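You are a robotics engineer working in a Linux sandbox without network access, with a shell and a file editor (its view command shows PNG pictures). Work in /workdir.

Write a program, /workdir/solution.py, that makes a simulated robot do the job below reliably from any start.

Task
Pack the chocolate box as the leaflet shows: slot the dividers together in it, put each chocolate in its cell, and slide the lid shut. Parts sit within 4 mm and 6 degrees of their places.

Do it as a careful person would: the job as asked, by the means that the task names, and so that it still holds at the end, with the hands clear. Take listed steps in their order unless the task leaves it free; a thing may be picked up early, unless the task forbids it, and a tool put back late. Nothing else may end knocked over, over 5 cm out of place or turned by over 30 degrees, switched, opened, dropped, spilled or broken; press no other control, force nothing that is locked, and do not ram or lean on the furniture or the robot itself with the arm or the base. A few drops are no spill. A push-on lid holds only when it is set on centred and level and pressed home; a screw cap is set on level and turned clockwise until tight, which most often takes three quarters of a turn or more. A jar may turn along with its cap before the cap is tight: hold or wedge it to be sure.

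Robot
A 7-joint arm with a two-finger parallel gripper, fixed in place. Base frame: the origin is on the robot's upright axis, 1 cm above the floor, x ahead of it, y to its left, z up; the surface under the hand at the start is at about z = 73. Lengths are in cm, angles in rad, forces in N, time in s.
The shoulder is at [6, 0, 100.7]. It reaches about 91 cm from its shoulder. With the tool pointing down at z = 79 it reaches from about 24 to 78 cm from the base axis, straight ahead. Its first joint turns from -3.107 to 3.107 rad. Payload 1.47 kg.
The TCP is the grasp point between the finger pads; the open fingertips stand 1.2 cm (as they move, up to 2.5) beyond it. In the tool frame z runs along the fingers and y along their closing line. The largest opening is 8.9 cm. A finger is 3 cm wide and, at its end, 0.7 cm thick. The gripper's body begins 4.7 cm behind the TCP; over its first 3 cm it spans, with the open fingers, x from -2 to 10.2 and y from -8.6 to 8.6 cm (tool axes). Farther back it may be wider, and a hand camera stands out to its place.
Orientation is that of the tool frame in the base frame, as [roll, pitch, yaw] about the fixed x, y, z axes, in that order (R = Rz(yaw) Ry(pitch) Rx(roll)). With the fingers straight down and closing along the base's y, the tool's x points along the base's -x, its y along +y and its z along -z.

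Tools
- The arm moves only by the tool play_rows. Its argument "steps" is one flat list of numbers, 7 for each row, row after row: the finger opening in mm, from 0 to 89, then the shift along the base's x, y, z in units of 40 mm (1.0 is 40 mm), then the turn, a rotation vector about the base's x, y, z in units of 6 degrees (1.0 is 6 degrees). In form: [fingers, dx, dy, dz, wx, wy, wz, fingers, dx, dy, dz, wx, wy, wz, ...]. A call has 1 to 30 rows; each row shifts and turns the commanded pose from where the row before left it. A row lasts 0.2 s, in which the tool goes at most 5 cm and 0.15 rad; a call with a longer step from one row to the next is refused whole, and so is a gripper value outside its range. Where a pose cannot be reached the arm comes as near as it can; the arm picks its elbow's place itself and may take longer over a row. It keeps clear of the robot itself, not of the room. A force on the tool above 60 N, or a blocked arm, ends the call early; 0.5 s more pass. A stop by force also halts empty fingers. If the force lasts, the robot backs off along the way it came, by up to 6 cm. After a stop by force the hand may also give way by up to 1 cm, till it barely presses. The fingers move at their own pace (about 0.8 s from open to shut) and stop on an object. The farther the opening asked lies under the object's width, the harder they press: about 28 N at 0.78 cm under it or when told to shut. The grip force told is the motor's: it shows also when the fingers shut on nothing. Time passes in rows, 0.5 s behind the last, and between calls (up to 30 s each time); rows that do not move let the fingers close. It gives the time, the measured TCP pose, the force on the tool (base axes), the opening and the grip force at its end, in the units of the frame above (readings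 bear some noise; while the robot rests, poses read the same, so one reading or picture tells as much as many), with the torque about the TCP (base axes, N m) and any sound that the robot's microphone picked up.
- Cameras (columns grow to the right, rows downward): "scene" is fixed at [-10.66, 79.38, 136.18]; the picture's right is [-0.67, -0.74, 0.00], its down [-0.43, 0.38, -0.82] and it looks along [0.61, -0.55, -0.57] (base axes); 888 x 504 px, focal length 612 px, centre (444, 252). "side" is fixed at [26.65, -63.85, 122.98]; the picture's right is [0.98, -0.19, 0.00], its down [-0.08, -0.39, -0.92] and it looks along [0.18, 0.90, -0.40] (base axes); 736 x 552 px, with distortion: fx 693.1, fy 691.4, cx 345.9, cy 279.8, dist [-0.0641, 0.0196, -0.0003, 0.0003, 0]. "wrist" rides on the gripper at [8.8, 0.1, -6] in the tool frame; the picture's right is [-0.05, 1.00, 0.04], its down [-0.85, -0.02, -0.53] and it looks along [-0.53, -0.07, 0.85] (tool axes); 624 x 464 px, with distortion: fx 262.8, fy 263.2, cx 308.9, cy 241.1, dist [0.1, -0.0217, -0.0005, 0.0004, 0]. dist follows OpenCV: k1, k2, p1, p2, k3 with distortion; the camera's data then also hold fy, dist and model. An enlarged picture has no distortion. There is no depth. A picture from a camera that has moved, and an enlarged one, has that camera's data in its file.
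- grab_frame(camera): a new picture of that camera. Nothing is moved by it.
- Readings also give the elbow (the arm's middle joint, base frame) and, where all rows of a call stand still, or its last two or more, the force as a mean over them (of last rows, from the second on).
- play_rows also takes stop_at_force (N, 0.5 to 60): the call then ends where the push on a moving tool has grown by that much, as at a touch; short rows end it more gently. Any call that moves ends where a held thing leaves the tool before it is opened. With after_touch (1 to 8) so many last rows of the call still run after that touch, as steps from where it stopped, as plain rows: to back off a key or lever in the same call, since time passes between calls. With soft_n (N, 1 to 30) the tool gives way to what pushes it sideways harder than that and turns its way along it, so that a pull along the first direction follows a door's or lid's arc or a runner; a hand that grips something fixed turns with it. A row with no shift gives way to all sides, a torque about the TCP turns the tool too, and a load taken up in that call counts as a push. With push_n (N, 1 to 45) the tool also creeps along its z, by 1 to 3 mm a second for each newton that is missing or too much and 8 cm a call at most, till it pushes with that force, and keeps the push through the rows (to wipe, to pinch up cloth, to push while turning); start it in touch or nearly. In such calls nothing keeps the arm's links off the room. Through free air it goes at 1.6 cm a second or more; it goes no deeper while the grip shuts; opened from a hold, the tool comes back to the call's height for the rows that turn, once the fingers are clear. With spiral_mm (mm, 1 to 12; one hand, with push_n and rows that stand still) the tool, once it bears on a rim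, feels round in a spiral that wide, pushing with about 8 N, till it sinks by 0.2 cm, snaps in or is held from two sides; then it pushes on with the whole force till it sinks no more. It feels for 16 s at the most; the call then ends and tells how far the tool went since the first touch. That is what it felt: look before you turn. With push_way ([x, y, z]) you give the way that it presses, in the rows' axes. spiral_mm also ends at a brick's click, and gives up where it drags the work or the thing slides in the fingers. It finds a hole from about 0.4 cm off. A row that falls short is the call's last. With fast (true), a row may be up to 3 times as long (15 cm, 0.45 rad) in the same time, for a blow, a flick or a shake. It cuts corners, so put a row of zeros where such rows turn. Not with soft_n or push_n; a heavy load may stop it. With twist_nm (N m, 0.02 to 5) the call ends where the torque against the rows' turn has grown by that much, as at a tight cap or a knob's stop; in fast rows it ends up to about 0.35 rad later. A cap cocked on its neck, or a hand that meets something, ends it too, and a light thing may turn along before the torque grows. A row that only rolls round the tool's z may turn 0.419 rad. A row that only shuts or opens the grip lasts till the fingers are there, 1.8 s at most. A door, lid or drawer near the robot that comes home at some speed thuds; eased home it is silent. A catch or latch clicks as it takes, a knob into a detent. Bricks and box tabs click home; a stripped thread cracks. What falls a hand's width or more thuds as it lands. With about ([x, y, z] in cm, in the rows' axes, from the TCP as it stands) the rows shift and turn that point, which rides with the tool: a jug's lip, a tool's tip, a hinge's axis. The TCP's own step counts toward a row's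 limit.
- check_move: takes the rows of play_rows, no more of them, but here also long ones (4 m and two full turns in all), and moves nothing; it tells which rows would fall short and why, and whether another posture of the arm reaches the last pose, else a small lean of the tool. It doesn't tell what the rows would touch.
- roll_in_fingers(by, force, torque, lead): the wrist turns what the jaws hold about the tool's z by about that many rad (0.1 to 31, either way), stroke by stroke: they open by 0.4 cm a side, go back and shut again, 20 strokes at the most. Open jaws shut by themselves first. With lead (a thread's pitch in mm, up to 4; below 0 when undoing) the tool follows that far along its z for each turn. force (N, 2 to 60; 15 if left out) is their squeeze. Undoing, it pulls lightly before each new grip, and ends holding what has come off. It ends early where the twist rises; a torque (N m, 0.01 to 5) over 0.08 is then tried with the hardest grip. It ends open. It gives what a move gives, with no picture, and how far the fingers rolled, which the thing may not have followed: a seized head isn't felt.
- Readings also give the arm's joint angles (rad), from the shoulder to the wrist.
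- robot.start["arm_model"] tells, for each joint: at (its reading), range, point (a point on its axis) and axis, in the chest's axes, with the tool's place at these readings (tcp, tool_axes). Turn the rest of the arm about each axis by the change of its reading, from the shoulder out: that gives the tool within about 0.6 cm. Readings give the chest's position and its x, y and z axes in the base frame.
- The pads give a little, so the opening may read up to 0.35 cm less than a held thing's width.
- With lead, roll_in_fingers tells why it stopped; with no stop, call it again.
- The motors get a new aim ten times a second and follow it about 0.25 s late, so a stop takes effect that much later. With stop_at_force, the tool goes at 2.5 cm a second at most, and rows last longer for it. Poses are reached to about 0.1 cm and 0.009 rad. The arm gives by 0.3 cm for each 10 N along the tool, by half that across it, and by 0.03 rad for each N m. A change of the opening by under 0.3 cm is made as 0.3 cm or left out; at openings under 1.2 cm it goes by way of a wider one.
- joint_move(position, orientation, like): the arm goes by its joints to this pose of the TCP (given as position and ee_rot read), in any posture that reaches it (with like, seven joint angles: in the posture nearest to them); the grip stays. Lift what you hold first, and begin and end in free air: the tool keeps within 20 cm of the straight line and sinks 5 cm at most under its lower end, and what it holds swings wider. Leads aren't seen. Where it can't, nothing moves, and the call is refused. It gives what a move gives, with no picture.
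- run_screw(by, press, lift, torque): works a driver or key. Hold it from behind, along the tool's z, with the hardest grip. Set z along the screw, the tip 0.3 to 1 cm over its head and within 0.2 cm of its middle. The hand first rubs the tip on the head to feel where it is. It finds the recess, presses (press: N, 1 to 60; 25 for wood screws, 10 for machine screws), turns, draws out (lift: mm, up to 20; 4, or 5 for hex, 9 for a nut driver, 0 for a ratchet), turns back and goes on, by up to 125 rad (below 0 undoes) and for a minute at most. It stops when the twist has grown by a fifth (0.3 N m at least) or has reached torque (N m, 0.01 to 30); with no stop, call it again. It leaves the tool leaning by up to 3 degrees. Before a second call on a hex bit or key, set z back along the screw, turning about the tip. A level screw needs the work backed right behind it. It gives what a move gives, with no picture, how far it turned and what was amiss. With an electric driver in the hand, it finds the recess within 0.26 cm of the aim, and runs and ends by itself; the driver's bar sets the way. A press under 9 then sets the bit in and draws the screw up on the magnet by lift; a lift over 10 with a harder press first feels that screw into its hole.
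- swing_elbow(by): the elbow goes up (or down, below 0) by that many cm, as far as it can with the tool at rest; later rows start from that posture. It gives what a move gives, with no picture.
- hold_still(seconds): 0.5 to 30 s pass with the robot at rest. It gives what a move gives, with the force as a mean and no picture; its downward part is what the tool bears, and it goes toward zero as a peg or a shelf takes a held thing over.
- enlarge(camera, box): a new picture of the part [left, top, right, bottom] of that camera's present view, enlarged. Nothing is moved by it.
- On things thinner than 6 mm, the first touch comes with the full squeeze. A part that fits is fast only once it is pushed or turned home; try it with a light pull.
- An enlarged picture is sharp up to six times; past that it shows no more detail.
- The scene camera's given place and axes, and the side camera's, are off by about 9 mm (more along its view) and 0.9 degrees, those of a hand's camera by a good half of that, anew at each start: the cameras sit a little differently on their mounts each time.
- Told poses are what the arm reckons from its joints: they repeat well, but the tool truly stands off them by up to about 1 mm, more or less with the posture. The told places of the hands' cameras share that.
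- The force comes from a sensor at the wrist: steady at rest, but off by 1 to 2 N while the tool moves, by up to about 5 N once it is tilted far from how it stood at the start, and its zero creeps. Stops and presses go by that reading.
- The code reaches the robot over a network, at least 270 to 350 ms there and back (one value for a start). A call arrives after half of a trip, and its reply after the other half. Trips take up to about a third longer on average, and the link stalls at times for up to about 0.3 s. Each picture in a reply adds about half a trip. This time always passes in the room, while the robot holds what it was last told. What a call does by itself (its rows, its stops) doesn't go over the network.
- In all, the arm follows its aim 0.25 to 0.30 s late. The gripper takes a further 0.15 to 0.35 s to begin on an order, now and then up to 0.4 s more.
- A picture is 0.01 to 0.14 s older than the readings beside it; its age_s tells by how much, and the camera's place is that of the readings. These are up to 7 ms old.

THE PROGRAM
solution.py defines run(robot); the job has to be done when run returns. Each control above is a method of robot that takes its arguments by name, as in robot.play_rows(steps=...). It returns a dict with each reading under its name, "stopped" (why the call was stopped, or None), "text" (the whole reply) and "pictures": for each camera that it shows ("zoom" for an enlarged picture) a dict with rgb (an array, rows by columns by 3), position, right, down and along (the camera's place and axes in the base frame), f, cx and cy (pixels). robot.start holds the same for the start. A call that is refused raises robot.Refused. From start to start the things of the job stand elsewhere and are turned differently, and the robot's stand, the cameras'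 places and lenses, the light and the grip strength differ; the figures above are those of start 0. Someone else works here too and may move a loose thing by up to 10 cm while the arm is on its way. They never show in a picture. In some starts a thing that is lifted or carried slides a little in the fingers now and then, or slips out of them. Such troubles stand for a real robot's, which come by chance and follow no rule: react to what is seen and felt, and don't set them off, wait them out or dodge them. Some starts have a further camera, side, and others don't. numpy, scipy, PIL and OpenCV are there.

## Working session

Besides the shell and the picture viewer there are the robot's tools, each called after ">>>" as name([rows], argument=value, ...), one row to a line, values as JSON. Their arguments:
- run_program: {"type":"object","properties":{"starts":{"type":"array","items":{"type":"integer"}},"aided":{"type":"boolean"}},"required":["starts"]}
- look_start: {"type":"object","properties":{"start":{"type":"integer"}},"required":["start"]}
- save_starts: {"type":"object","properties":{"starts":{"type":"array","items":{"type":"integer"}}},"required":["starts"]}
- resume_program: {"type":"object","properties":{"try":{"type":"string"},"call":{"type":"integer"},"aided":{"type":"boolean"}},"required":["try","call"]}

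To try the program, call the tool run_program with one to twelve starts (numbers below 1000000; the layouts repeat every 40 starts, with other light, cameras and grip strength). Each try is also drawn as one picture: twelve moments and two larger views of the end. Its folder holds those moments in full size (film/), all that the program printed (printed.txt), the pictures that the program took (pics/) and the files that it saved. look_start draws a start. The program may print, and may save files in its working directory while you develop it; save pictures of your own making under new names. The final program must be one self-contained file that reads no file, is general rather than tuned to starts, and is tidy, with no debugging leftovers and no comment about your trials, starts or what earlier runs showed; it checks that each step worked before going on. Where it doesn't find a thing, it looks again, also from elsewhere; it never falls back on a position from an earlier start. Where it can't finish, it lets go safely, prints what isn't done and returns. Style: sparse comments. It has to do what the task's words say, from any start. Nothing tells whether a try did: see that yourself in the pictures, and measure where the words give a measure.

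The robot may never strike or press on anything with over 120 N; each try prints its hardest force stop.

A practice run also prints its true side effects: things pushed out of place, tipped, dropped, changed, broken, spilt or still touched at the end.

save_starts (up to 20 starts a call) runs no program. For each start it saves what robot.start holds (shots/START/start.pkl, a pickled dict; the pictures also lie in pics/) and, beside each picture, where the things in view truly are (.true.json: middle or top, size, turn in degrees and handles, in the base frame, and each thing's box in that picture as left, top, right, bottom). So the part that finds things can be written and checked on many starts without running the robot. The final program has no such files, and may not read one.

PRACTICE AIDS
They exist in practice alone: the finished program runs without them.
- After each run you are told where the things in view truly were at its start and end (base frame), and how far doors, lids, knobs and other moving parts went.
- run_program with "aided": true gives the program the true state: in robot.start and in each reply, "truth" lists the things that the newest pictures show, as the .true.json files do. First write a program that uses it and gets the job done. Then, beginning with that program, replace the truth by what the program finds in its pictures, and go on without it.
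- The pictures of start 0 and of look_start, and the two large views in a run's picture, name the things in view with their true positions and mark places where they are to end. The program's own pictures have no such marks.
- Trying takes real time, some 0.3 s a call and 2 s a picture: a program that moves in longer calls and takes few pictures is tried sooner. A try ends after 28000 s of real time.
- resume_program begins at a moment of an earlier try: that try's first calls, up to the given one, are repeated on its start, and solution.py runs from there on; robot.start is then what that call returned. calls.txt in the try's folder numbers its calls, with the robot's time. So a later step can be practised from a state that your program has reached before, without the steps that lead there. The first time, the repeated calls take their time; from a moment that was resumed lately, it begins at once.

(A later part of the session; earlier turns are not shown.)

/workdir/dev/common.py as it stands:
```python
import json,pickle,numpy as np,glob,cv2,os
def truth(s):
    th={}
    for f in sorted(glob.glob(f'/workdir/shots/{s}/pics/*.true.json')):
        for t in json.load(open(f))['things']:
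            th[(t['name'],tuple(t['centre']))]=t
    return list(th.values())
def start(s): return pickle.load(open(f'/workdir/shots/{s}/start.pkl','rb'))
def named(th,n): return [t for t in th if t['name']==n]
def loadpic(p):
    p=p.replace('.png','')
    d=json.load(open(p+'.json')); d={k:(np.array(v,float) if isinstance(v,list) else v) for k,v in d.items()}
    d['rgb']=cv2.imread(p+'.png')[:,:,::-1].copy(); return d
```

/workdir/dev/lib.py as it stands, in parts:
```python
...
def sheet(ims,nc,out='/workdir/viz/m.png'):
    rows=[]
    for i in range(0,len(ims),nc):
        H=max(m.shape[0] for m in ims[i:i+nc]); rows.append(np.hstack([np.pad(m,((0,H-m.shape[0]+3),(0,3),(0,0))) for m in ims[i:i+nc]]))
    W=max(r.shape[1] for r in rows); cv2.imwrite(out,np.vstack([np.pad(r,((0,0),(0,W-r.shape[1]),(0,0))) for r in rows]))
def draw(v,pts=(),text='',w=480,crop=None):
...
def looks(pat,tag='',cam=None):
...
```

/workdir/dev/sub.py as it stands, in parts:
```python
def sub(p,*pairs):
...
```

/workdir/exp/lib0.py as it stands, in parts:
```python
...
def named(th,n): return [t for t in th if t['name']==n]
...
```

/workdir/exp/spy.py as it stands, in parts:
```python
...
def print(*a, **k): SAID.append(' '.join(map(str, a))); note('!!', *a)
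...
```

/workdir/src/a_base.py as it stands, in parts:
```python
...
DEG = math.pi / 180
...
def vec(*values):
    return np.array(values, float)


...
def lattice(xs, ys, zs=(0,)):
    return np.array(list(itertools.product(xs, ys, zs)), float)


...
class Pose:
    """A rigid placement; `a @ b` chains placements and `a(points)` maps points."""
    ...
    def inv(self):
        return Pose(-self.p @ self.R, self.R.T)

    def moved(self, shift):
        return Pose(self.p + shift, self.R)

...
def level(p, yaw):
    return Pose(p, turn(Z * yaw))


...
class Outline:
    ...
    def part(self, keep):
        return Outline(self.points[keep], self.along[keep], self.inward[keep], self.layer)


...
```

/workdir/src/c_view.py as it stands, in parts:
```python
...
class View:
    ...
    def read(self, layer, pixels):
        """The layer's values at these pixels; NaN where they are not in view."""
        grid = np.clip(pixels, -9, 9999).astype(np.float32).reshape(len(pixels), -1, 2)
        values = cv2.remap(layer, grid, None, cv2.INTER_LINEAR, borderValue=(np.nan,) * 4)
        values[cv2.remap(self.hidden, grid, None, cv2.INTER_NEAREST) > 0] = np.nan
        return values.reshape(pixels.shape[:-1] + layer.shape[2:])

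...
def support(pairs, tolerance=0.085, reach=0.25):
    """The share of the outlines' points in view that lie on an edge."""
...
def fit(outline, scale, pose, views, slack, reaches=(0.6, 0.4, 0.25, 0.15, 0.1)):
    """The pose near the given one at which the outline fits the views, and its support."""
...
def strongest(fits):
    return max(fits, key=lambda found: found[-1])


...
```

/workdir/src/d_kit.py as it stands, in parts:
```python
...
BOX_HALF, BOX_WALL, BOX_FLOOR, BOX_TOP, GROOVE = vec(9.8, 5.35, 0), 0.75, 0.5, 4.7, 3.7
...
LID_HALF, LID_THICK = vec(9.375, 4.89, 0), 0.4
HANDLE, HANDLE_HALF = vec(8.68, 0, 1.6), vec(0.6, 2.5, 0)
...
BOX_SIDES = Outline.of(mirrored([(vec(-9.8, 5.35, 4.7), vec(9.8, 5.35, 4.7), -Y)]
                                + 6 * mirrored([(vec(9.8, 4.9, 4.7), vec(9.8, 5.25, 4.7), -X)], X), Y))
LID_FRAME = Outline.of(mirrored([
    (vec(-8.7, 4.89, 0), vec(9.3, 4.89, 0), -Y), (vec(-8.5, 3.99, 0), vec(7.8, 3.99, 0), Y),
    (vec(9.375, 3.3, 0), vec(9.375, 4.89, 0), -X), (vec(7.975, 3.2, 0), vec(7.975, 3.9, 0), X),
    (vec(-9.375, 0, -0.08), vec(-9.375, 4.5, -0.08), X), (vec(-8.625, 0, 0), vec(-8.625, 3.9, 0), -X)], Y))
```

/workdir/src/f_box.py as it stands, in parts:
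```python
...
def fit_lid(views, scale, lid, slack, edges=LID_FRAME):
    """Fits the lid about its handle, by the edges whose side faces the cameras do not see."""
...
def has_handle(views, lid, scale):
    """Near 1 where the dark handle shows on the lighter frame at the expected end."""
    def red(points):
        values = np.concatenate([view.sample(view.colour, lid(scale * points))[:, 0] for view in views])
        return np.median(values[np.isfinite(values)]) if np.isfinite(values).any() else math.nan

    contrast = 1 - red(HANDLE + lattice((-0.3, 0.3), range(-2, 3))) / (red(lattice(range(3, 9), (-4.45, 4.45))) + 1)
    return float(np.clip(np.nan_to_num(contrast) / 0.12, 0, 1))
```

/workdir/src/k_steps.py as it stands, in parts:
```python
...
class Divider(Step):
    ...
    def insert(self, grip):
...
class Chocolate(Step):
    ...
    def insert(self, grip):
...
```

```bash
cd /workdir && cat dev/lib.py dev/sub.py dev/judge.py; ls dev exp runs | head -150
```

```text
import sys,glob,time
for f in sorted(glob.glob('/workdir/src/[a-y]_*.py')): exec(compile(open(f).read(),f,'exec'))
from common import *
def sheet(ims,nc,out='/workdir/viz/m.png'):
    rows=[]
    for i in range(0,len(ims),nc):
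        H=max(m.shape[0] for m in ims[i:i+nc]); rows.append(np.hstack([np.pad(m,((0,H-m.shape[0]+3),(0,3),(0,0))) for m in ims[i:i+nc]]))
    W=max(r.shape[1] for r in rows); cv2.imwrite(out,np.vstack([np.pad(r,((0,0),(0,W-r.shape[1]),(0,0))) for r in rows]))
def draw(v,pts=(),text='',w=480,crop=None):
    im=v.rgb[:,:,::-1].copy(); o=vec(0,0)
    if crop is not None:
        u=v.project(np.array(crop)); a=np.clip(u.min(0),0,v.size-9).astype(int); b=np.clip(u.max(0),a+8,v.size).astype(int); im=im[a[1]:b[1],a[0]:b[0]]; o=a
    k=w/max(im.shape[1],im.shape[0]); im=cv2.resize(im,None,fx=k,fy=k,interpolation=cv2.INTER_AREA if k<1 else cv2.INTER_CUBIC)
    for i,P in enumerate(pts):
        for u in (v.project(np.array(P).reshape(-1,3))-o+.5)*k-.5:
            if abs(u).max()<5000: cv2.circle(im,tuple(int(round(c*8)) for c in u),9,[(255,0,0),(0,0,255),(255,0,255),(255,255,0),(0,255,0)][i%5],-1,cv2.LINE_AA,3)
    cv2.putText(im,str(text),(3,14),0,.5,(0,0,255),1,cv2.LINE_AA); return im
def ortho(v,pose,xr,yr,ppc,text=''):
    xs=np.arange(xr[0],xr[1],1/ppc); ys=np.arange(yr[1],yr[0],-1/ppc)
    im=np.nan_to_num(v.sample(v.rgb.astype(np.float32),pose(xs[None,:,None]*X+ys[:,None,None]*Y)))[:,:,::-1].astype(np.uint8).copy()
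    cv2.putText(im,str(text),(3,14),0,.5,(0,0,255),1,cv2.LINE_AA); return im
def logs():
    for f in ['/workdir/runs/010_start1/log.pkl']+sorted(glob.glob('/workdir/runs/011_*/log.pkl'),key=lambda f:int(f.split('start')[1].split('/')[0])):
        s=int(f.split('start')[1].split('/')[0]); yield s,pickle.load(open(f,'rb'))
def views(log,tag,fix=Pose()): return [View(l['pic'],fix) for l in log if l['tag']==tag]
np.set_printoptions(suppress=True,linewidth=170,precision=3,legacy='1.25')
def cal(s):
    c=pickle.load(open('/workdir/dev/cal.pkl','rb'))[s]; return Pose(c[0],c[1]),Pose(c[2],c[3]),c[4]
class L: pass
def looks(pat,tag='',cam=None):
    for d in sorted(sum([glob.glob('/workdir/runs/%s*/looks.pkl'%p if 'start' not in p else '/workdir/runs/%s/looks.pkl'%p) for p in pat.split(',')],[])):
        d=d[:-10]; C=pickle.load(open(d+'/calls.pkl','rb')); K=pickle.load(open(d+'/looks.pkl','rb'))
        P=sorted([p for p in glob.glob(d+'/pics/*.png')],key=lambda p:int(os.path.basename(p).split('_')[0]))[-len(K):]
        for k,p in zip(K,P):
            if all(any(t in x for x in k['tags']) for t in tag.split('+')) and cam in (None,k['cam']):
                l=L(); l.__dict__.update(k); l.run=d.split('/')[-1]; l.path=p
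                l.view=View(loadpic(p)).placed(Pose(*k['pose'])); l.view.hidden=cv2.imdecode(k['hidden'],0)
                l.box=k['box'] and Pose(*k['box']); l.tool=Pose(*k['tool']); l.truth=C[k['call']-1].get('truth',[]); yield l
def sub(p,*pairs):
    p='/workdir/'+p; s=open(p).read()
    for a,b in zip(pairs[::2],pairs[1::2]):
        if isinstance(a,tuple):
            i=s.index(a[0]); j=s.index(a[1],i+1) if a[1] else len(s); s=s[:i]+b+s[j:]
        else:
            assert s.count(a)==1,(s.count(a),a); s=s.replace(a,b)
    open(p,'w').write(s)
from lib import *
def judge(th,kinds):
    b=named(th,'chocolate box')
    if not b: return 'no box'
    b=b[0]; s=max(b['size'])/19.6; box=level(vec(*b['centre'])-2.35*s*Z,b['yaw']*DEG); inv=box.inv(); out=[]
    def err(name,p,yaw=None):
        c=[(norm(inv(vec(*t['centre']))-p),max(t['tilt'],0 if yaw is None else abs(wrap((t['yaw']-b['yaw']-yaw)*DEG,math.pi))/DEG)) for t in th if t['name'].startswith(name)]
        return min(c,default=(99,99))
    d=[err('long',s*vec(0,0,1.9),0)]+[err('short',s*vec(x,0,1.9),90) for x in SLOTS]
    H=dict(dark=1.3,gold=1.47,white=1.1,red=1.17)
    c=[err(k,s*(cell+H[k]*Z)) for k,cell in zip(kinds,CELLS)]
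    l=[err('sliding',s*vec(.325,0,4.72),0)]
    m=[np.max(x,0) for x in (d,c,l)]
    return ('OK  ' if all(a<.4 and t<=6 for a,t in m) else 'BAD ')+' '.join('%s %.2f/%d'%(n,*v) for n,v in zip(('div','choc','lid'),m))
if __name__=='__main__':
  for d in sorted(glob.glob('/workdir/runs/%s*'%sys.argv[1])):
    C=pickle.load(open(d+'/calls.pkl','rb')); K=pickle.load(open(d+'/looks.pkl','rb'))
    th=C[K[-1]['call']-1].get('truth') if K else None
    print(d.split('/')[-1],judge(th,K[-1]['kinds']) if th and K[-1]['kinds'] else '')
    N=[x.strip() for x in open(d+'/notes.txt') if ('!!' in x or 'searched' in x or ' blocked [' in x or 'dragged' in x) and 'is packed' not in x]
    for x in N[:int(sys.argv[2]) if len(sys.argv)>2 else 5]: print('    ',x[:130])
dev:
cal.pkl
common.py
geo0.py
geo1.py
geo2.py
judge.py
lib.py
mont.py
ratios.py
sub.py
summ.py
summ2.py
summ3.py
t_box.py
t_cal.py
t_calls.py
t_cell.py
t_cell2.py
t_chart.py
t_choc.py
t_div.py
t_drop3.py
t_drop4.py
t_drops.py
t_feed.py
t_grips.py
t_held.py
t_lid.py
t_lid2.py
t_plat.py
tile.py
x_box.npy
x_boxz.npy

exp:
drop.py
drop2.py
drop3.py
drop4.py
e1.py
e2.py
e3.py
e4.py
e5.py
grip.py
lib0.py
lidonly.py
offc.py
spy.py

runs:
003_start0
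004_start0
005_start0
006_start0
007_start0
008_start0
009_start1
009_start2
010_start1
011_start18
011_start2
011_start20
011_start21
011_start26
011_start29
011_start31
011_start36
011_start39
011_start4
011_start5
012_start1
012_start22
013_start1
013_start22
013_start39
013_start5
014_start22
015_start22
015_start39
016_start1
016_start22
016_start39
017_start22
017_start39
017_start45
017_start62
017_start79
018_start0
018_start1
018_start22
018_start3
019_start1
019_start22
019_start3
019_start8
020_start1
020_start2
020_start20
020_start30
021_start1
021_start2
021_start20
021_start30
021_start35
021_start6
022_start1
022_start2
022_start35
022_start4
022_start5
022_start6
022_start7
022_start8
023_start1
023_start4
023_start5
023_start8
024_start35
024_start6
024_start9
025_start10
025_start11
025_start12
025_start13
025_start14
025_start15
025_start16
025_start17
025_start18
025_start19
025_start20
025_start9
026_start1
026_start4
026_start5
026_start8
027_start1
027_start4
027_start5
```

```bash
cd /workdir && grep -n -A60 "lid grip" runs/025_start15/notes.txt | cut -c1-150 | grep -v aligned | head -70
```

```text
134:#345 lid grip 1.16 5.00 0 0.80
135-#347 hover 0.97
136-#350 took 1.36 1.16 27.60 [-0.04 0.05 0.05]
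137-#354 lid in hand 1 2 1.00 [-0.04 -0.04 -0.09] [-0.020 -0.002 -0.001]
140-#356 lid in hand 2 2 1.00 [0.003 -0.019 -0.06] [-0.004 -0.000 0.000]
141-#359 lid in hand 1 2 1.00 [-0.014 0.019 -0.04] [0.003 -0.002 -0.000]
144-#361 lid in hand 2 2 1.00 [0.004 -0.03 -0.016] [-0.003 0.001 0.000]
145-#364 shoved 0.90 [-0.30 -0.08 0.000]
146-#367 shoved 0.89 [-2.05 -0.37 0.000]
147-#367 !! lid blocked 0.16 2.45
148-#370 shoved 0.28 [3.83 0.50 0.000]
149-#371 lid in hand 1 2 1.00 [0.010 0.04 -0.07] [0.001 -0.006 -0.000]
152-#373 lid in hand 2 2 0.56 [-0.07 0.018 -0.000] [0.002 -0.001 -0.000]
153-#377 lid in hand 1 2 1.00 [-0.04 -0.011 -0.04] [-0.004 -0.004 0.000]
156-#379 lid in hand 2 2 0.25 [-0.004 0.19 -0.09] [-0.000 0.001 0.002]
157-#386 lid in hand 1 2 1.00 [0.03 0.010 -0.13] [0.006 -0.007 -0.001]
160-#388 lid in hand 2 2 0.25 [0.008 0.15 -0.04] [0.001 0.002 0.001]
161-#392 lid in hand 1 2 1.00 [-0.02 -0.009 -0.04] [-0.001 -0.003 -0.001]
164-#394 lid in hand 2 2 0.22 [0.000 0.22 -0.11] [0.001 -0.003 -0.003]
165-#397 shoved 0.82 [-1.78 -0.38 0.000]
166-#397 !! lid blocked 0.30 -0.28
167-#400 shoved 0.89 [1.94 0.38 0.000]
168-#401 lid in hand 1 2 1.00 [0.04 0.05 -0.04] [0.001 -0.002 -0.001]
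171-#403 lid in hand 2 2 0.19 [0.005 0.23 -0.19] [-0.000 -0.005 -0.003]
172-#410 lid in hand 1 2 1.00 [-0.02 -0.020 -0.003] [0.000 0.001 -0.000]
175-#412 lid in hand 2 2 0.23 [-0.007 0.17 -0.08] [-0.001 0.000 0.001]
176-#415 shoved 0.88 [-0.84 -0.19 0.000]
177-#415 !! lid blocked 0.02 0.66
178-#418 shoved 0.90 [0.011 0.004 0.000]
179-#419 lid in hand 1 2 1.00 [-0.003 -0.014 0.17] [-0.003 0.010 0.001]
182-#421 lid in hand 2 2 0.23 [0.002 0.27 -0.06] [-0.000 0.000 -0.004]
183-#427 lid in hand 1 2 1.00 [0.03 -0.004 -0.07] [-0.001 -0.004 0.000]
186-#429 lid in hand 2 2 0.18 [-0.018 0.26 -0.34] [0.001 -0.014 -0.006]
187-#432 shoved 0.87 [-1.72 -0.45 0.000]
188-#432 !! lid blocked 0.45 -0.22
189-#435 shoved 0.88 [1.77 0.42 0.000]
190-#435 !! The lid: the lid does not enter the grooves.
191-#435 at [51.59 34.68 82.14] 726.00 None
192-#443 box 0.18 [0.61 -0.31 -0.02]
193-#445 box searched 0.99 [5.26 -4.38 0.014]
194-#447 box 1.00 [-0.09 -0.003 -0.06]
--
197:#451 lid grip 1.16 5.00 0 0.27
198-#453 hover 0.99
199-#456 took 1.36 1.16 27.80 [-0.13 0.04 0.05]
200-#460 lid in hand 1 2 1.00 [-0.14 -0.13 -0.09] [-0.014 -0.004 0.006]
203-#462 lid in hand 2 2 1.00 [0.02 -0.018 -0.07] [0.001 0.001 -0.001]
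204-#465 lid in hand 1 2 1.00 [0.006 -0.018 0.05] [-0.002 0.001 0.002]
207-#467 lid in hand 2 2 0.98 [-0.011 -0.02 -0.04] [0.001 0.002 -0.002]
208-#470 shoved 0.91 [-0.31 -0.04 0.000]
209-#473 shoved 0.89 [-2.08 -0.40 0.000]
210-#473 !! lid blocked 0.16 2.40
211-#476 shoved 0.97 [0.57 0.17 0.000]
212-#477 lid in hand 1 2 1.00 [-0.017 0.04 -0.07] [-0.005 -0.007 0.002]
215-#479 lid in hand 2 2 1.00 [-0.006 -0.05 -0.05] [0.005 0.000 -0.000]
216-#483 lid in hand 1 2 1.00 [0.011 -0.007 0.09] [-0.002 0.001 0.000]
219-#485 lid in hand 2 2 1.00 [0.02 -0.007 -0.07] [0.003 0.000 -0.001]
220-#488 shoved 0.96 [-1.46 -0.10 0.000]
221-#488 !! lid blocked 0.30 0.04
222-#491 shoved 0.97 [0.005 0.003 0.000]
223-#492 lid in hand 1 2 1.00 [-0.02 0.05 0.003] [-0.005 -0.004 0.001]
226-#494 lid in hand 2 2 1.00 [-0.04 -0.03 -0.015] [0.005 0.001 -0.001]
227-#501 lid in hand 1 2 1.00 [0.06 0.04 -0.03] [-0.001 -0.002 0.000]
230-#503 lid in hand 2 2 1.00 [-0.04 -0.04 -0.07] [0.001 -0.000 -0.000]
231-#506 shoved 0.90 [-0.26 0.02 0.000]
232-#509 shoved 0.94 [-0.22 -0.007 0.000]
233-#512 shoved 0.92 [-2.80 0.09 0.000]
234-#516 box 1.00 [0.002 -0.016 0.010]
235-#516 lid at 0.77 13.28
236-#520 pushed [0.40 0.10 0.000] None
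```

```bash
cd /workdir && grep -B6 -A2 "did not get hold" runs/025_start19/notes.txt | cut -c1-150 | head -40; cat dev/t_calls.py; cat exp/lidonly.py
```

```text
#183 drop [-0.05 0.09 -0.019] None 7.30
#187 box 1.00 [-0.003 0.03 -0.07]
#187 Chocolate 2 (white) 1.00 True [-0.06 -0.08 0.000]
#192 sweets 6
#194 hover 1.00 [-0.003 0.005 0.000] 0.000
#196 took 2.12 2.65 2.20 [0.07 0.06 0.26]
#196 !! Chocolate 3 (gold): the fingers did not get hold of the part.
#196 at [46.23 35.58 79.15] 382.50 None
#200 box 1.00 [-0.008 -0.03 0.015]
#200 Chocolate 3 (gold) 0.18 False [-0.85 -0.82 -0.000]
#204 sweets 6
#206 hover 1.00 [0.019 0.018 0.000] 0.000
#210 took 2.12 2.65 1.80 [0.15 0.05 0.25]
#210 !! Chocolate 3 (gold): the fingers did not get hold of the part.
#210 at [46.32 35.57 79.14] 409.70 None
#214 box 1.00 [-0.010 -0.004 -0.005]
#214 Chocolate 3 (gold) 0.21 False [-0.64 -0.72 0.000]
#218 sweets 6
#220 hover 1.00 [0.006 -0.017 0.000] 0.000
#223 took 2.12 2.65 1.80 [0.13 0.05 0.27]
#223 !! Chocolate 3 (gold): the fingers did not get hold of the part.
#223 at [46.44 35.60 79.16] 435.50 None
#227 box 1.00 [-0.001 0.02 0.008]
from lib import *
C=pickle.load(open('/workdir/runs/%s/calls.pkl'%sys.argv[1],'rb'))
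pos=None
for i,c in enumerate(C):
    pos=c.get('position',pos)
    if not int(sys.argv[2])<=i+1<=int(sys.argv[3]): continue
    t=[(x['name'][:9],x['centre'],x['yaw'],x['tilt']) for x in c.get('truth',[]) if any(k in x['name'] for k in sys.argv[4:]) and norm(np.array(x['centre'])-pos)<14] if c['name'] in('enlarge','grab_frame') else ''
    if 'position' in c: print(i+1,c['name'][:5],c.get('time'),c['position'],c.get('opening'),c.get('finger_force'),c.get('force'),c['args'].get('steps',[0])[0].__round__(1),c.get('stopped') or '')
    else: print(i+1,c['name'][:5],t)


def run(robot):
    bench = Bench(robot)
    try:
        bench.survey(); bench.read_leaflet(); bench.measure_box()
        Lid.tries = 4; Lid(bench).run()
        print('LID OK')
    except Trouble as t: print('FAILED', t)
    bench.put_back()
```

```bash
cd /workdir/dev && python t_calls.py 025_start19 192 212 gold; python t_calls.py 025_start19 228 240 gold; grep -h "^#[0-9]* took" ../runs/025_*/notes.txt | awk '{gsub(/[\[\]]/,""); if ($4>2 && $4<3) print $NF}' | sort -n | awk '{a[NR]=$1} END{for(i=1;i<=NR;i+=int(NR/20)) printf "%s ", a[i]; print a[NR]}'
```

```text
192 enlar []
193 play_ 377.4 [46.13, 35.51, 83.34] 3.48 0.0 [0.3, 0.5, -0.3] 34.5 
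194 enlar [('gold foil', [46.2, 35.6, 76.4], -140.0, 0)]
195 play_ 380.8 [46.18, 35.5, 78.9] 3.48 0.1 [0.4, 0.5, 0.0] 34.5 
196 play_ 382.5 [46.23, 35.58, 79.15] 2.12 2.2 [0.3, 0.6, 3.7] 22.5 
197 play_ 384.4 [46.21, 35.52, 78.96] 3.41 0.2 [0.3, 0.3, -0.3] 34.5 
198 play_ 386.3 [46.23, 35.46, 84.98] 3.41 0.0 [0.5, 0.0, -0.2] 34.5 
199 play_ 389.2 [26.8, 30.41, 88.08] 3.41 0.1 [0.8, -0.2, -0.3] 34.5 
200 enlar []
201 play_ 393.4 [38.89, 25.84, 94.92] 8.88 0.1 [-0.4, 0.2, -0.6] 89.0 
202 enlar []
203 play_ 396.8 [44.99, 15.8, 94.5] 8.88 0.1 [0.1, 0.1, -0.3] 89.0 
204 enlar []
205 play_ 401.5 [46.1, 35.51, 83.22] 3.48 0.0 [0.3, 0.1, -0.1] 34.5 
206 enlar [('gold foil', [46.2, 35.6, 76.4], -135.0, 0)]
207 play_ 403.8 [46.23, 35.51, 83.33] 3.48 0.1 [0.5, 0.3, -0.2] 34.5 
208 play_ 405.3 [46.12, 35.53, 83.14] 3.48 0.1 [0.5, 0.4, -0.1] 34.5 
209 play_ 408.0 [46.19, 35.5, 78.94] 3.48 0.1 [0.7, 0.5, -0.1] 34.5 
210 play_ 409.7 [46.32, 35.57, 79.14] 2.12 1.8 [0.6, 1.1, 3.1] 22.5 
211 play_ 411.2 [46.21, 35.49, 78.91] 3.41 0.1 [0.4, 0.5, -0.1] 34.5 
212 play_ 413.2 [46.22, 35.53, 85.1] 3.41 0.0 [0.3, 0.3, -0.4] 34.5 
228 play_ 446.8 [38.96, 25.85, 94.83] 8.88 0.1 [-0.5, 0.4, -0.3] 89.0 
229 swing 448.2 [38.94, 25.85, 94.81] 8.88 0.0 [-0.5, 0.3, -0.7] 0 
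230 enlar []
231 play_ 451.6 [44.99, 15.75, 94.55] 8.88 0.1 [-0.1, 0.3, -0.3] 89.0 
232 enlar []
233 play_ 456.3 [46.35, 35.6, 83.25] 3.45 0.1 [0.3, 0.3, -0.7] 34.5 
234 enlar [('gold foil', [46.4, 35.7, 76.4], -135.0, 0)]
235 play_ 458.5 [46.43, 35.56, 83.3] 3.45 0.1 [0.2, 0.5, -0.3] 34.5 
236 play_ 461.2 [46.38, 35.58, 78.88] 3.45 0.0 [0.1, 0.3, -0.5] 34.5 
237 play_ 462.8 [46.38, 35.58, 78.92] 2.44 4.6 [0.2, 0.2, -0.2] 22.5 
238 play_ 465.3 [46.45, 35.58, 84.91] 2.44 4.9 [0.2, 0.2, -0.5] 22.5 
239 play_ 468.7 [27.99, 36.14, 85.04] 2.44 4.4 [0.3, 0.6, -0.7] 22.5 
240 grab_ [('gold foil', [28.0, 36.2, 82.5], -90.0, 0)]
-0.09 -0.07 -0.04 -0.04 -0.02 -0.015 -0.012 -0.006 -0.003 0.004 0.008 0.015 0.03 0.04 0.04 0.05 0.05 0.06 0.07 0.08 0.08 0.09 0.25 0.27
```

```bash
cd /workdir/dev && cat > t_done.py <<'E'
from lib import *
inner=LID_FRAME.part((LID_FRAME.inward*LID_FRAME.points).sum(1)>0)
ends,sides=inner.part(inner.inward[:,0]!=0),inner.part(inner.inward[:,1]!=0)
for l in looks(sys.argv[1],'Lid.done'):
    s=l.scale; t=named(l.truth,'sliding'); b=named(l.truth,'chocolate box')
    if not t or not b: continue
    box=level(vec(*b[0]['centre'])-2.35*s*Z,b[0]['yaw']*DEG)
    shut=Pose(s*vec(BOX_WALL-BOX_HALF[0]+LID_HALF[0],0,GROOVE+LID_THICK))
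    true=(box@shut).inv()(vec(*t[0]['centre']))
    bx,sc=strongest(fit(BOX_SIDES,s,l.box.moved(x*l.box.x),[l.view],(0.5,0.5,0.1,0,0,0.04)) for x in (0,-.7,.7,-1.4))
    if sc<.7: continue
    at=lambda o: bx@shut.moved(o*X)
    fits=[fit_lid([l.view],s,at(o),(0.4,0.1,0.05,0,0,0.01),ends) for o in np.arange(0,17.6,.5)]
    R=[(round(at(0).inv()(lid.p)[0],2),sc,support([(l.view,sides.at(lid,s))],.3,.4),has_handle([l.view],lid,s)) for lid,sc in fits]
    R.sort(key=lambda r:-r[1]*r[2]*r[3]); nxt=[r for r in R if abs(r[0]-R[0][0])>.3][0]
    print(l.run,true.round(1),vec(*R[0]).round(2),vec(*nxt).round(2))
E
python t_done.py 022,025,024 2>&1 | tail -60
```

```text
(no output)
```

```bash
cd /workdir/dev && python - <<'E'
from lib import *
K=pickle.load(open('/workdir/runs/025_start9/looks.pkl','rb'))
print(K[-1]['tags'])
for l in looks('025_start9','Lid.done'): print(l.call,[t['name'] for t in l.truth])
E
cat common.py | head -40
```

```text
['Eyes.look_from', 'Bench.look_at_box', 'Lid.done', 'Step.run', 'run', 'run', '<module>']
368 ['chocolate box', 'long divider', 'short divider', 'short divider', 'short divider', 'dark chocolate truffle', 'gold foil praline', 'white chocolate praline', 'red foil praline', 'white chocolate praline', 'red foil praline', 'dark chocolate truffle', 'gold foil praline', 'sliding lid', 'divider block', 'lid rest']
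376 ['chocolate box', 'long divider', 'short divider', 'short divider', 'short divider', 'dark chocolate truffle', 'gold foil praline', 'white chocolate praline', 'red foil praline', 'white chocolate praline', 'red foil praline', 'dark chocolate truffle', 'gold foil praline', 'sliding lid', 'divider block', 'lid rest']
import json,pickle,numpy as np,glob,cv2,os
def truth(s):
    th={}
    for f in sorted(glob.glob(f'/workdir/shots/{s}/pics/*.true.json')):
        for t in json.load(open(f))['things']:
            th[(t['name'],tuple(t['centre']))]=t
    return list(th.values())
def start(s): return pickle.load(open(f'/workdir/shots/{s}/start.pkl','rb'))
def named(th,n): return [t for t in th if t['name']==n]
def loadpic(p):
    p=p.replace('.png','')
    d=json.load(open(p+'.json')); d={k:(np.array(v,float) if isinstance(v,list) else v) for k,v in d.items()}
    d['rgb']=cv2.imread(p+'.png')[:,:,::-1].copy(); return d
```

```bash
cd /workdir/dev && sed -i "s/named(l.truth,'sliding')/named(l.truth,'sliding lid')/" t_done.py && python t_done.py 022,025,024 2>&1 | tail -60
```

```text
Traceback (most recent call last):
  File "/workdir/dev/t_done.py", line 13, in <module>
    fits=[fit_lid([l.view],s,at(o),(0.4,0.1,0.05,0,0,0.01),ends) for o in np.arange(0,17.6,.5)]
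          ~~~~~~~^^^^^^^^^^^^^^^^^^^^^^^^^^^^^^^^^^^^^^^^^^^^^^^
  File "/workdir/src/f_box.py", line 50, in fit_lid
    best = adjust(scene, slack, (0.5, 0.35, 0.25, 0.15, 0.1))
  File "/workdir/src/c_view.py", line 108, in adjust
    marks = [Marks(view, outline, reach) for view, outline in scene(x * slack)]
             ~~~~~^^^^^^^^^^^^^^^^^^^^^^
  File "/workdir/src/c_view.py", line 85, in __init__
    rise = profile(across + half) - profile(across - half)
           ~~~~~~~^^^^^^^^^^^^^^^
  File "/workdir/src/c_view.py", line 83, in profile
    return view.read(getattr(view, outline.layer), spots).mean(2)
           ~~~~~~~~~^^^^^^^^^^^^^^^^^^^^^^^^^^^^^^^^^^^^^
  File "/workdir/src/c_view.py", line 57, in read
    grid = np.clip(pixels, -9, 9999).astype(np.float32).reshape(len(pixels), -1, 2)
ValueError: cannot reshape array of size 0 into shape (0,newaxis,2)
```

```bash
cd /workdir/dev && python - <<'E'
s=open('t_done.py').read()
s=s.replace("0.01),ends) for","0.01),LID_FRAME.part(LID_FRAME.inward[:,0]!=0)) for").replace("[0],2),sc,support","[0],2),support([(l.view,ends.at(lid,s))],.25,.35)*(.75+.25*sc),support")
open('t_done.py','w').write(s)
E
python t_done.py 022,025,024 2>&1 | tail -60
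```

```text
022_start1 [10.1  0.1  0.5] [10.1  1.   1.   1. ] [8.74 0.71 0.93 1.  ]
022_start1 [0.  0.1 0.5] [3.07 0.14 0.81 0.5 ] [1.77 0.05 0.93 1.  ]
022_start2 [10.5  0.1  0.5] [10.38  0.98  1.    1.  ] [8.79 0.84 0.93 1.  ]
022_start2 [0.  0.  0.6] [1.59 0.05 0.93 1.  ] [-0.06  0.9   1.    0.04]
022_start4 [10.6  0.1  0.6] [10.56  1.    1.    1.  ] [13.06  0.65  0.87  1.  ]
022_start4 [0.  0.  0.6] [3.09 0.14 0.85 0.9 ] [11.83  0.29  0.3   0.56]
022_start5 [10.5  0.1  0.6] [10.4  1.   1.   1. ] [8.84 0.65 0.94 1.  ]
022_start5 [ 0.  -0.   0.6] [12.85  0.63  0.22  0.18] [11.73  0.3   0.3   0.15]
022_start6 [24.5 11.9 -1.8] [0.07 0.05 0.06 0.  ] [0.73 0.2  0.09 0.  ]
022_start6 [10.3  0.1  0.6] [10.24  0.99  1.    1.  ] [8.91 0.65 0.93 1.  ]
022_start6 [0.  0.  0.6] [-0.03  0.9   1.    0.22] [1.53 0.05 0.93 1.  ]
022_start7 [9.6 0.1 0.6] [9.53 1.   1.   1.  ] [12.21  0.73  0.92  1.  ]
022_start7 [0.1 0.  0.6] [6.46 0.35 0.59 0.95] [0.11 0.88 1.   0.21]
022_start8 [10.2  0.   0.5] [10.11  1.    1.    1.  ] [8.44 0.68 0.93 1.  ]
022_start8 [ 0.  -0.1  0.5] [1.77 0.09 0.93 1.  ] [0.75 0.05 1.   1.  ]
025_start10 [18.6 25.  -1.8] [8.48 0.73 0.16 0.19] [11.81  0.22  0.11  0.16]
025_start10 [10.6  0.1  0.6] [10.53  1.    1.    1.  ] [8.47 0.79 0.94 1.  ]
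025_start10 [ 0.1 -0.   0.7] [1.78 0.1  0.93 1.  ] [0.09 1.   1.   0.05]
025_start11 [10.4  0.1  0.6] [10.32  1.    1.    1.  ] [8.71 0.7  0.93 1.  ]
025_start11 [ 0.1 -0.1  0.6] [-0.05  0.9   1.    0.73] [8.73 0.7  0.48 1.  ]
025_start13 [10.5 -0.1  0.6] [10.37  1.    1.    1.  ] [12.87  0.73  0.93  1.  ]
025_start13 [0.1 0.  0.6] [0.02 1.   1.   0.48] [2.69 0.14 0.85 0.83]
025_start14 [ 9.3 -0.   0.6] [9.24 1.   1.   1.  ] [7.94 0.74 0.94 1.  ]
025_start14 [0.1 0.  0.6] [0.06 1.   1.   0.35] [3.03 0.24 0.81 0.97]
025_start15 [20.3  0.9 -1.8] [12.68  0.63  0.22  1.  ] [11.39  0.19  0.2   1.  ]
025_start15 [13.4  0.1  0.5] [13.28  0.94  1.    1.  ] [8.7  0.65 0.76 1.  ]
025_start15 [2.2 0.  0.6] [2.15 0.9  1.   0.49] [0.91 0.2  0.93 1.  ]
025_start15 [-0.   0.   0.6] [-0.06  0.9   1.    0.16] [8.73 0.34 0.48 0.03]
025_start16 [10.2  0.1  0.6] [10.09  0.99  1.    1.  ] [8.29 0.63 0.89 1.  ]
025_start16 [0.  0.  0.6] [1.87 0.17 0.86 1.  ] [2.51 0.11 0.83 0.65]
025_start17 [ 9.5 -0.   0.5] [9.47 1.   1.   1.  ] [7.94 0.63 0.94 1.  ]
025_start17 [ 0.1 -0.   0.5] [-0.01  0.94  1.    0.56] [2.88 0.24 0.85 0.8 ]
025_start18 [9.7 0.  0.6] [9.66 0.92 1.   1.  ] [8.03 0.63 0.94 1.  ]
025_start18 [-0.  -0.   0.6] [14.23  0.31  0.07  0.23] [13.74  0.1   0.11  0.27]
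025_start19 [9.8 0.1 0.5] [9.7 1.  1.  1. ] [8.16 0.63 0.94 1.  ]
025_start19 [-0.   0.1  0.5] [-0.04  0.9   1.    0.34] [12.4   0.6   0.22  1.  ]
025_start20 [21.  22.4 -1.8] [15.12  0.3   0.02  1.  ] [14.61  0.05  0.02  1.  ]
025_start20 [17.6 -0.2 -0.2] [12.8   0.74  0.68  1.  ] [8.43 0.63 0.54 1.  ]
025_start20 [17.6 -0.2 -0.2] [12.8   0.64  0.64  1.  ] [8.44 0.73 0.43 1.  ]
025_start20 [15.8 -0.5  0.4] [15.64  0.75  0.51  1.  ] [12.82  0.64  0.56  1.  ]
025_start20 [15.8 -0.5  0.4] [12.83  0.68  0.56  0.99] [15.64  0.65  0.54  1.  ]
025_start20 [14.8 -0.3  0.5] [12.83  0.68  0.8   1.  ] [8.82 0.69 0.67 1.  ]
025_start20 [14.8 -0.3  0.5] [12.83  0.73  0.79  1.  ] [8.42 0.73 0.63 1.  ]
025_start20 [14.8 -0.3  0.5] [12.83  0.73  0.8   1.  ] [8.42 0.73 0.63 1.  ]
025_start9 [10.6 -0.   0.6] [10.61  1.    1.    1.  ] [8.53 0.74 0.91 1.  ]
025_start9 [ 0.  -0.   0.6] [8.95 0.52 0.48 1.  ] [12.98  0.76  0.26  1.  ]
```

```bash
cd /workdir/dev && python - <<'E'
from lib import *
ims=[]
for l in looks('025_start9,025_start18,025_start20','Lid.done'):
    if len(ims)<6 and (l.run!='025_start20' or l.call>420): ims.append(draw(l.view,[],l.run+' %d'%l.call,560))
sheet(ims,3)
E
```

```text
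(no output)
```

View /workdir/viz/m.png

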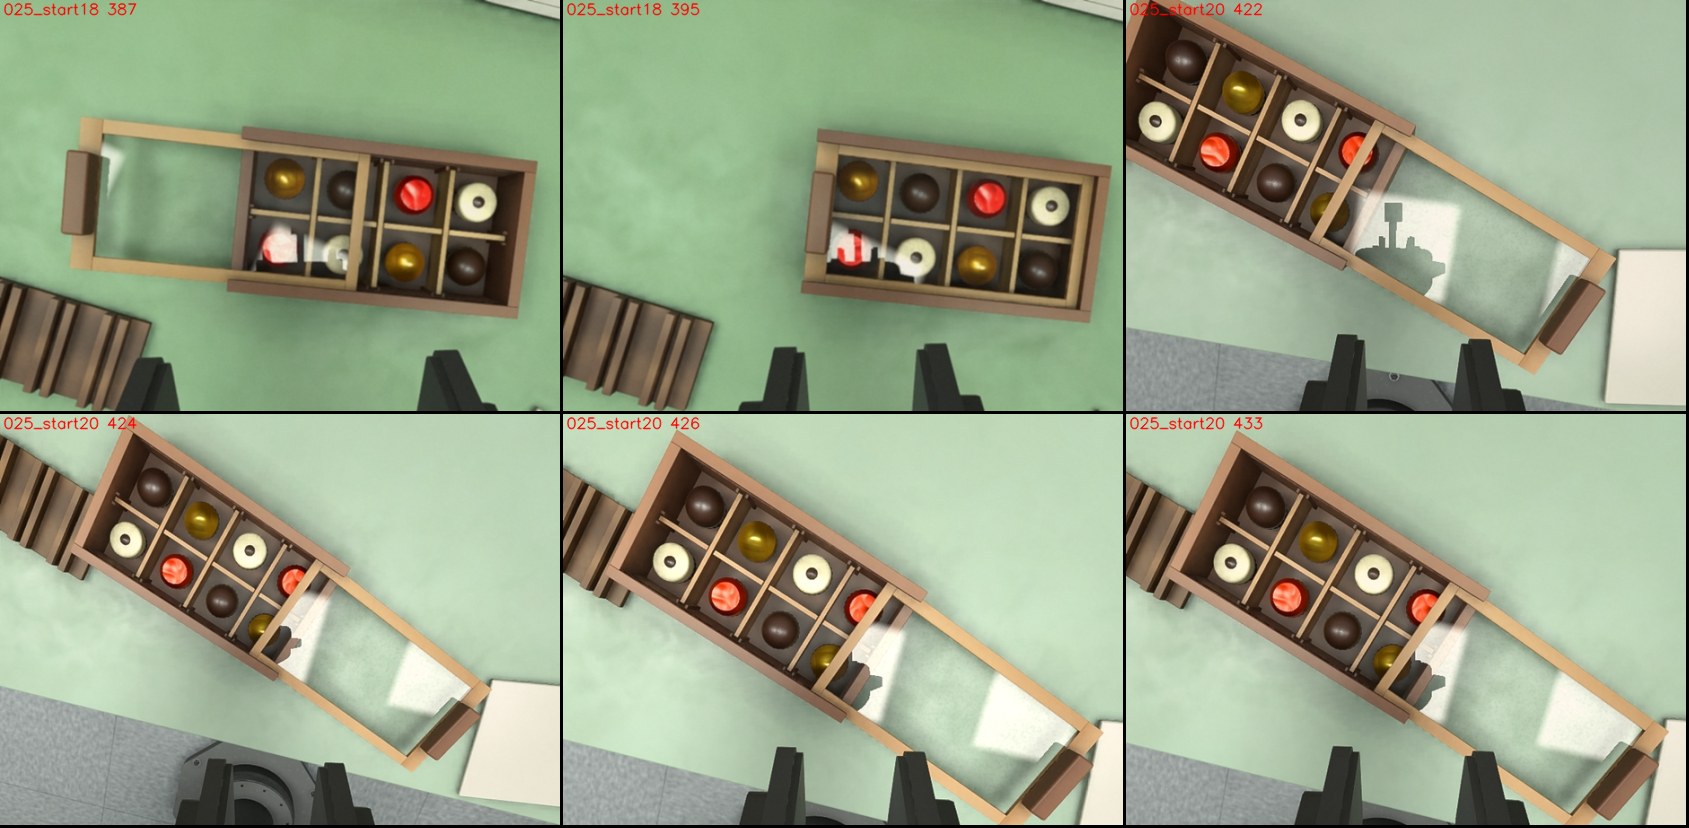

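```bash
cd /workdir && python - <<'E'
import sys; sys.path.insert(0,'dev')
from sub import sub
sub('src/f_box.py',"""    contrast = 1 - red(HANDLE + lattice((-0.3, 0.3), range(-2, 3))) / (red(lattice(range(3, 9), (-4.45, 4.45))) + 1)
    return float(np.clip(np.nan_to_num(contrast) / 0.12, 0, 1))""","""    handle, frame = HANDLE + lattice((-0.3, 0.3), range(-2, 3)), lattice((8.8, 9.1), (-3.9, -3.4, 3.4, 3.9))
    return float(np.clip(np.nan_to_num(1 - red(handle) / (red(frame) + 1)) / 0.12, 0, 1))""")
s=open('dev/t_done.py').read()
s=s.replace("support([(l.view,ends.at(lid,s))],.25,.35)*(.75+.25*sc)","sc if at(0).inv()(lid.p)[0]>.7 else support([(l.view,ends.at(lid,s))],.25,.35)").replace('17.6','13.1')
open('dev/t_done.py','w').write(s)
E
cd dev; python t_done.py 022,025 2>&1 | tail -60; cat t_lid.py | head -20
```

```text
022_start1 [10.1  0.1  0.5] [10.1  1.   1.   1. ] [8.74 0.76 0.93 1.  ]
022_start1 [0.  0.1 0.5] [0.02 1.   1.   1.  ] [4.42 0.58 0.74 0.07]
022_start2 [10.5  0.1  0.5] [10.38  0.91  1.    1.  ] [8.79 0.82 0.93 1.  ]
022_start2 [0.  0.  0.6] [-0.06  1.    1.    1.  ] [1.59 0.08 0.93 0.79]
022_start4 [10.6  0.1  0.6] [10.56  1.    1.    1.  ] [8.97 0.73 0.93 1.  ]
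022_start4 [0.  0.  0.6] [0.01 1.   1.   1.  ] [4.52 0.54 0.74 0.16]
022_start5 [10.5  0.1  0.6] [10.4  1.   1.   1. ] [8.84 0.79 0.94 0.6 ]
022_start5 [ 0.  -0.   0.6] [-0.03  1.    1.    1.  ] [8.85 0.64 0.48 0.28]
022_start6 [24.5 11.9 -1.8] [4.49 0.62 0.06 0.43] [1.79 0.38 0.07 0.11]
022_start6 [10.3  0.1  0.6] [10.24  0.97  1.    1.  ] [8.91 0.79 0.93 1.  ]
022_start6 [0.  0.  0.6] [-0.03  1.    1.    1.  ] [3.02 0.08 0.85 0.57]
022_start7 [9.6 0.1 0.6] [9.53 1.   1.   1.  ] [8.45 0.76 0.96 1.  ]
022_start7 [0.1 0.  0.6] [0.1 1.  1.  1. ] [6.46 0.23 0.59 0.59]
022_start8 [10.2  0.   0.5] [10.11  1.    1.    1.  ] [8.73 0.86 0.93 1.  ]
022_start8 [ 0.  -0.1  0.5] [0. 1. 1. 1.] [8.74 0.68 0.48 0.1 ]
025_start10 [18.6 25.  -1.8] [1.69 0.42 0.22 1.  ] [5.69 0.58 0.17 0.7 ]
025_start10 [10.6  0.1  0.6] [10.53  1.    1.    1.  ] [8.87 0.81 0.96 1.  ]
025_start10 [ 0.1 -0.   0.7] [0.09 1.   1.   1.  ] [1.78 0.35 0.93 1.  ]
025_start11 [10.4  0.1  0.6] [10.32  1.    1.    1.  ] [8.71 0.74 0.93 1.  ]
025_start11 [ 0.1 -0.1  0.6] [-0.05  1.    1.    1.  ] [8.73 0.74 0.48 1.  ]
025_start13 [10.5 -0.1  0.6] [10.37  1.    1.    1.  ] [8.84 0.55 0.91 1.  ]
025_start13 [0.1 0.  0.6] [0.02 1.   1.   1.  ] [8.86 0.71 0.53 0.56]
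025_start14 [ 9.3 -0.   0.6] [9.24 1.   1.   1.  ] [8.32 0.68 0.96 1.  ]
025_start14 [0.1 0.  0.6] [0.05 1.   1.   1.  ] [8.36 0.81 0.49 0.33]
025_start15 [20.3  0.9 -1.8] [13.09  0.57  0.17  0.99] [12.68  0.35  0.22  1.  ]
025_start15 [13.4  0.1  0.5] [13.28  0.77  1.    1.  ] [0.08 0.25 0.39 1.  ]
025_start15 [2.2 0.  0.6] [2.15 0.62 1.   1.  ] [4.34 0.54 0.89 0.64]
025_start15 [-0.   0.   0.6] [-0.06  1.    1.    1.  ] [4.36 0.54 0.74 0.35]
025_start16 [10.2  0.1  0.6] [10.09  0.97  1.    1.  ] [8.67 0.62 0.94 1.  ]
025_start16 [0.  0.  0.6] [0.01 1.   1.   1.  ] [4.4  0.5  0.71 0.24]
025_start17 [ 9.5 -0.   0.5] [9.47 1.   1.   1.  ] [8.31 0.55 0.93 1.  ]
025_start17 [ 0.1 -0.   0.5] [-0.01  1.    1.    1.  ] [1.45 0.31 0.93 1.  ]
025_start18 [9.7 0.  0.6] [9.66 0.91 1.   1.  ] [8.39 0.65 0.93 1.  ]
025_start18 [-0.  -0.   0.6] [0.01 1.   1.   1.  ] [4.19 0.58 0.74 0.06]
025_start19 [9.8 0.1 0.5] [9.7 1.  1.  1. ] [8.54 0.59 0.94 1.  ]
025_start19 [-0.   0.1  0.5] [-0.04  1.    1.    1.  ] [12.78  0.44  0.19  1.  ]
025_start20 [21.  22.4 -1.8] [5.62 0.55 0.07 1.  ] [0.07 0.12 0.13 1.  ]
025_start20 [17.6 -0.2 -0.2] [13.23  0.52  0.65  0.51] [11.68  0.16  0.67  1.  ]
025_start20 [17.6 -0.2 -0.2] [8.84 0.77 0.52 1.  ] [8.44 0.39 0.43 1.  ]
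025_start20 [15.8 -0.5  0.4] [12.82  0.41  0.56  0.61] [1.57 0.54 0.37 0.55]
025_start20 [15.8 -0.5  0.4] [1.56 0.5  0.43 0.67] [12.83  0.41  0.56  0.57]
025_start20 [14.8 -0.3  0.5] [8.82 0.84 0.67 1.  ] [13.25  0.53  0.75  1.  ]
025_start20 [14.8 -0.3  0.5] [8.82 0.84 0.65 1.  ] [13.25  0.52  0.76  1.  ]
025_start20 [14.8 -0.3  0.5] [8.82 0.77 0.65 1.  ] [13.25  0.55  0.76  1.  ]
025_start9 [10.6 -0.   0.6] [10.61  1.    1.    1.  ] [8.93 0.53 0.93 1.  ]
025_start9 [ 0.  -0.   0.6] [-0.03  1.    1.    1.  ] [8.95 0.68 0.48 0.5 ]
import lib
from lib import *
lib.DEBUG=0
for s,log in logs():
    fix,b,sc=cal(s); th=truth(s); T=named(th,'sliding lid')[0]; tb=b.p[2]; S=views(log,'survey',fix)
    C=[lid_in([v],v.on_level([v.centre],tb+1.5)[0],30,sc) for v in S]; p0,q0=max(C,key=lambda c:c[1])
    p,q=lid_in(views(log,'lid',fix),vec(*T['centre'][:2],tb+1.5),4,sc)
    D=np.mean([t['centre'] for t in th if 't divider' in t['name']],0)
    CH=[t for t in th if 'pral' in t['name'] or 'truf' in t['name']]; CC=np.array([t['centre'] for t in CH])
    ch0=[chocolates_in([v],v.on_level([v.centre-(0,50)],tb+.6*sc)[0],30,sc) for v in S]
    t=time.time(); ch=chocolates_in(views(log,'choc',fix),vec(*CC.mean(0)[:2],tb+.6*sc),16,sc,.2); t=time.time()-t
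    cl=clutter(S,b.p,tb,[(b.p,13),(p.p,13),(CC.mean(0),13)])
    def ev(ch):
        o=[]
        for k,c in ch:
            i=np.linalg.norm((CC-c.p)[:,:2],axis=1).argmin(); o.append(round(norm((CC[i]-c.p)[:2]),2) if CH[i]['name'].startswith(k) else 99)
        return o
    print(s,np.round([c[1] for c in C],2),round(norm(p0.p-p.p),1),'lid %.2f'%q,(p(.6*Z)-T['centre']).round(2),round(wrap(p.yaw/DEG-T['yaw'],360),1),round(p.tilt/DEG,1),T['tilt'],'clut',[round(norm(c-D)) for c in cl],[(sum(e<1 for e in ev(c)),len(c)) for c in ch0],ev(ch),'dz %.2f'%np.mean([c.p[2]-tb-.6*sc for k,c in ch]))
```

```bash
cd /workdir && python - <<'E'
s=open('dev/t_done.py').read()
s=s.replace("sc if at(0).inv()(lid.p)[0]>.7 else support([(l.view,ends.at(lid,s))],.25,.35)","np.prod([support([(l.view,ends.part(ends.inward[:,0]==k).at(lid,s))],.25,.35) for k in (1,-1)])*(.9+.1*sc)")
s=s.replace("print(l.run,true.round(1),vec(*R[0]).round(2),vec(*nxt).round(2))","print('%.1f: %.1f %.2f (%.2f)'%(true[0],R[0][0],np.prod(R[0][1:]),np.prod(nxt[1:])),end=' | ')")
open('dev/t_done.py','w').write(s)
E
cd dev; python t_done.py 021,022,025 2>&1 | tail -60; python t_lid.py | cut -c1-75
```

```text
37.2: 0.1 0.00 (0.00) | 45.0: 0.1 0.00 (0.00) | 52.3: 0.1 0.00 (0.00) | 56.8: 0.1 0.00 (0.00) | 31.1: 0.1 0.00 (0.00) | 22.9: 0.1 0.00 (0.00) | 13.5: 13.4 1.00 (0.00) | 3.3: 3.2 0.96 (0.00) | 16.6: 0.1 0.00 (0.00) | 11.1: 11.1 1.00 (0.01) | 1.4: 1.2 0.96 (0.00) | -0.0: -0.1 0.96 (0.00) | 10.7: 10.7 1.00 (0.00) | 0.1: 0.0 0.99 (0.00) | -22.5: 0.1 0.00 (0.00) | -16.5: 0.1 0.00 (0.00) | 10.0: 9.9 1.00 (0.00) | 0.0: -0.0 0.96 (0.00) | 10.1: 10.1 1.00 (0.21) | 0.0: 0.0 1.00 (0.00) | 10.5: 10.4 0.99 (0.45) | 0.0: -0.1 0.96 (0.00) | 10.6: 10.6 1.00 (0.07) | 0.0: 0.0 1.00 (0.01) | 10.5: 10.4 1.00 (0.00) | 0.0: -0.0 0.96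 (0.00) | 24.5: 0.1 0.00 (0.00) | 10.3: 10.2 1.00 (0.00) | 0.0: -0.0 0.96 (0.00) | 9.6: 9.5 1.00 (0.00) | 0.1: 0.1 0.95 (0.04) | 10.2: 10.1 1.00 (0.42) | 0.0: 0.0 0.97 (0.00) | 18.6: 0.1 0.00 (0.00) | 10.6: 10.5 1.00 (0.71) | 0.1: 0.1 1.00 (0.00) | 10.4: 10.3 1.00 (0.27) | 0.1: -0.1 0.96 (0.19) | 10.5: 10.4 1.00 (0.00) | 0.1: 0.0 1.00 (0.00) | 9.3: 9.2 1.00 (0.00) | 0.1: 0.1 1.00 (0.00) | 20.3: 10.9 0.01 (0.00) | 13.4: 13.3 0.98 (0.04) | 2.2: 2.1 0.96 (0.00) | -0.0: -0.1 0.96 (0.00) | 10.2: 10.1 1.00 (0.00) | 0.0: 0.0 0.99 (0.00) | 9.5: 9.5 1.00 (0.00) | 0.1: -0.0 0.98 (0.00) | 9.7: 9.7 0.91 (0.00) | -0.0: 0.0 1.00 (0.00) | 9.8: 9.7 1.00 (0.00) | -0.0: -0.0 0.96 (0.00) | 21.0: 0.1 0.00 (0.00) | 17.6: 0.0 0.00 (0.00) | 17.6: 0.0 0.00 (0.00) | 15.8: 2.2 0.05 (0.00) | 15.8: 2.2 0.03 (0.00) | 14.8: 2.5 0.01 (0.00) | 14.8: 2.5 0.04 (0.00) | 14.8: 2.4 0.02 (0.00) | 10.6: 10.6 1.00 (0.43) | 0.0: -0.0 0.96 (0.12) | 1 [1.   1.   0.03] 0.0 lid 0.97 [-0.02 -0.03  0.09] 0.4 0.0 0 clut [1, 34, 
2 [0.99 1.   0.52] 0.1 lid 0.97 [0.   0.05 0.06] -0.4 4.8 5 clut [5, 40, 64
4 [1.   0.97 0.57] 0.1 lid 0.97 [-0.01 -0.05 -0.11] 0.3 4.4 5 clut [4, 45, 
5 [1.   0.97 1.  ] 0.1 lid 0.97 [-0.02  0.04  0.07] -0.3 0.3 0 clut [1, 28,
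18 [0.54 1.   0.99] 0.2 lid 1.00 [ 0.01  0.   -0.03] 0.4 7.1 7 clut [2, 43,
20 [0.93 0.95 0.05] 0.2 lid 0.82 [-0.08 -0.02  0.07] 0.4 0.8 0 clut [4, 29,
21 [0.93 0.97 0.48] 0.0 lid 1.00 [-0.03  0.01 -0.01] -0.2 0.1 0 clut [3, 46
26 [0.45 0.97 1.  ] 0.1 lid 1.00 [-0.11  0.02  0.06] -0.2 4.4 5 clut [2, 28
29 [1.   1.   0.55] 0.1 lid 1.00 [-0.03  0.08  0.15] 0.1 6.3 6 clut [4, 48,
31 [0.05 0.98 0.95] 0.2 lid 1.00 [ 0.07 -0.04  0.03] -0.3 0.4 0 clut [4, 45
36 [1.   0.95 0.34] 0.2 lid 0.88 [-0.04  0.1   0.24] 0.3 5.6 5 clut [2, 48,
39 [0.32 0.89 0.96] 0.2 lid 1.00 [ 0.09 -0.    0.01] 0.5 6.7 7 clut [3, 51,
```

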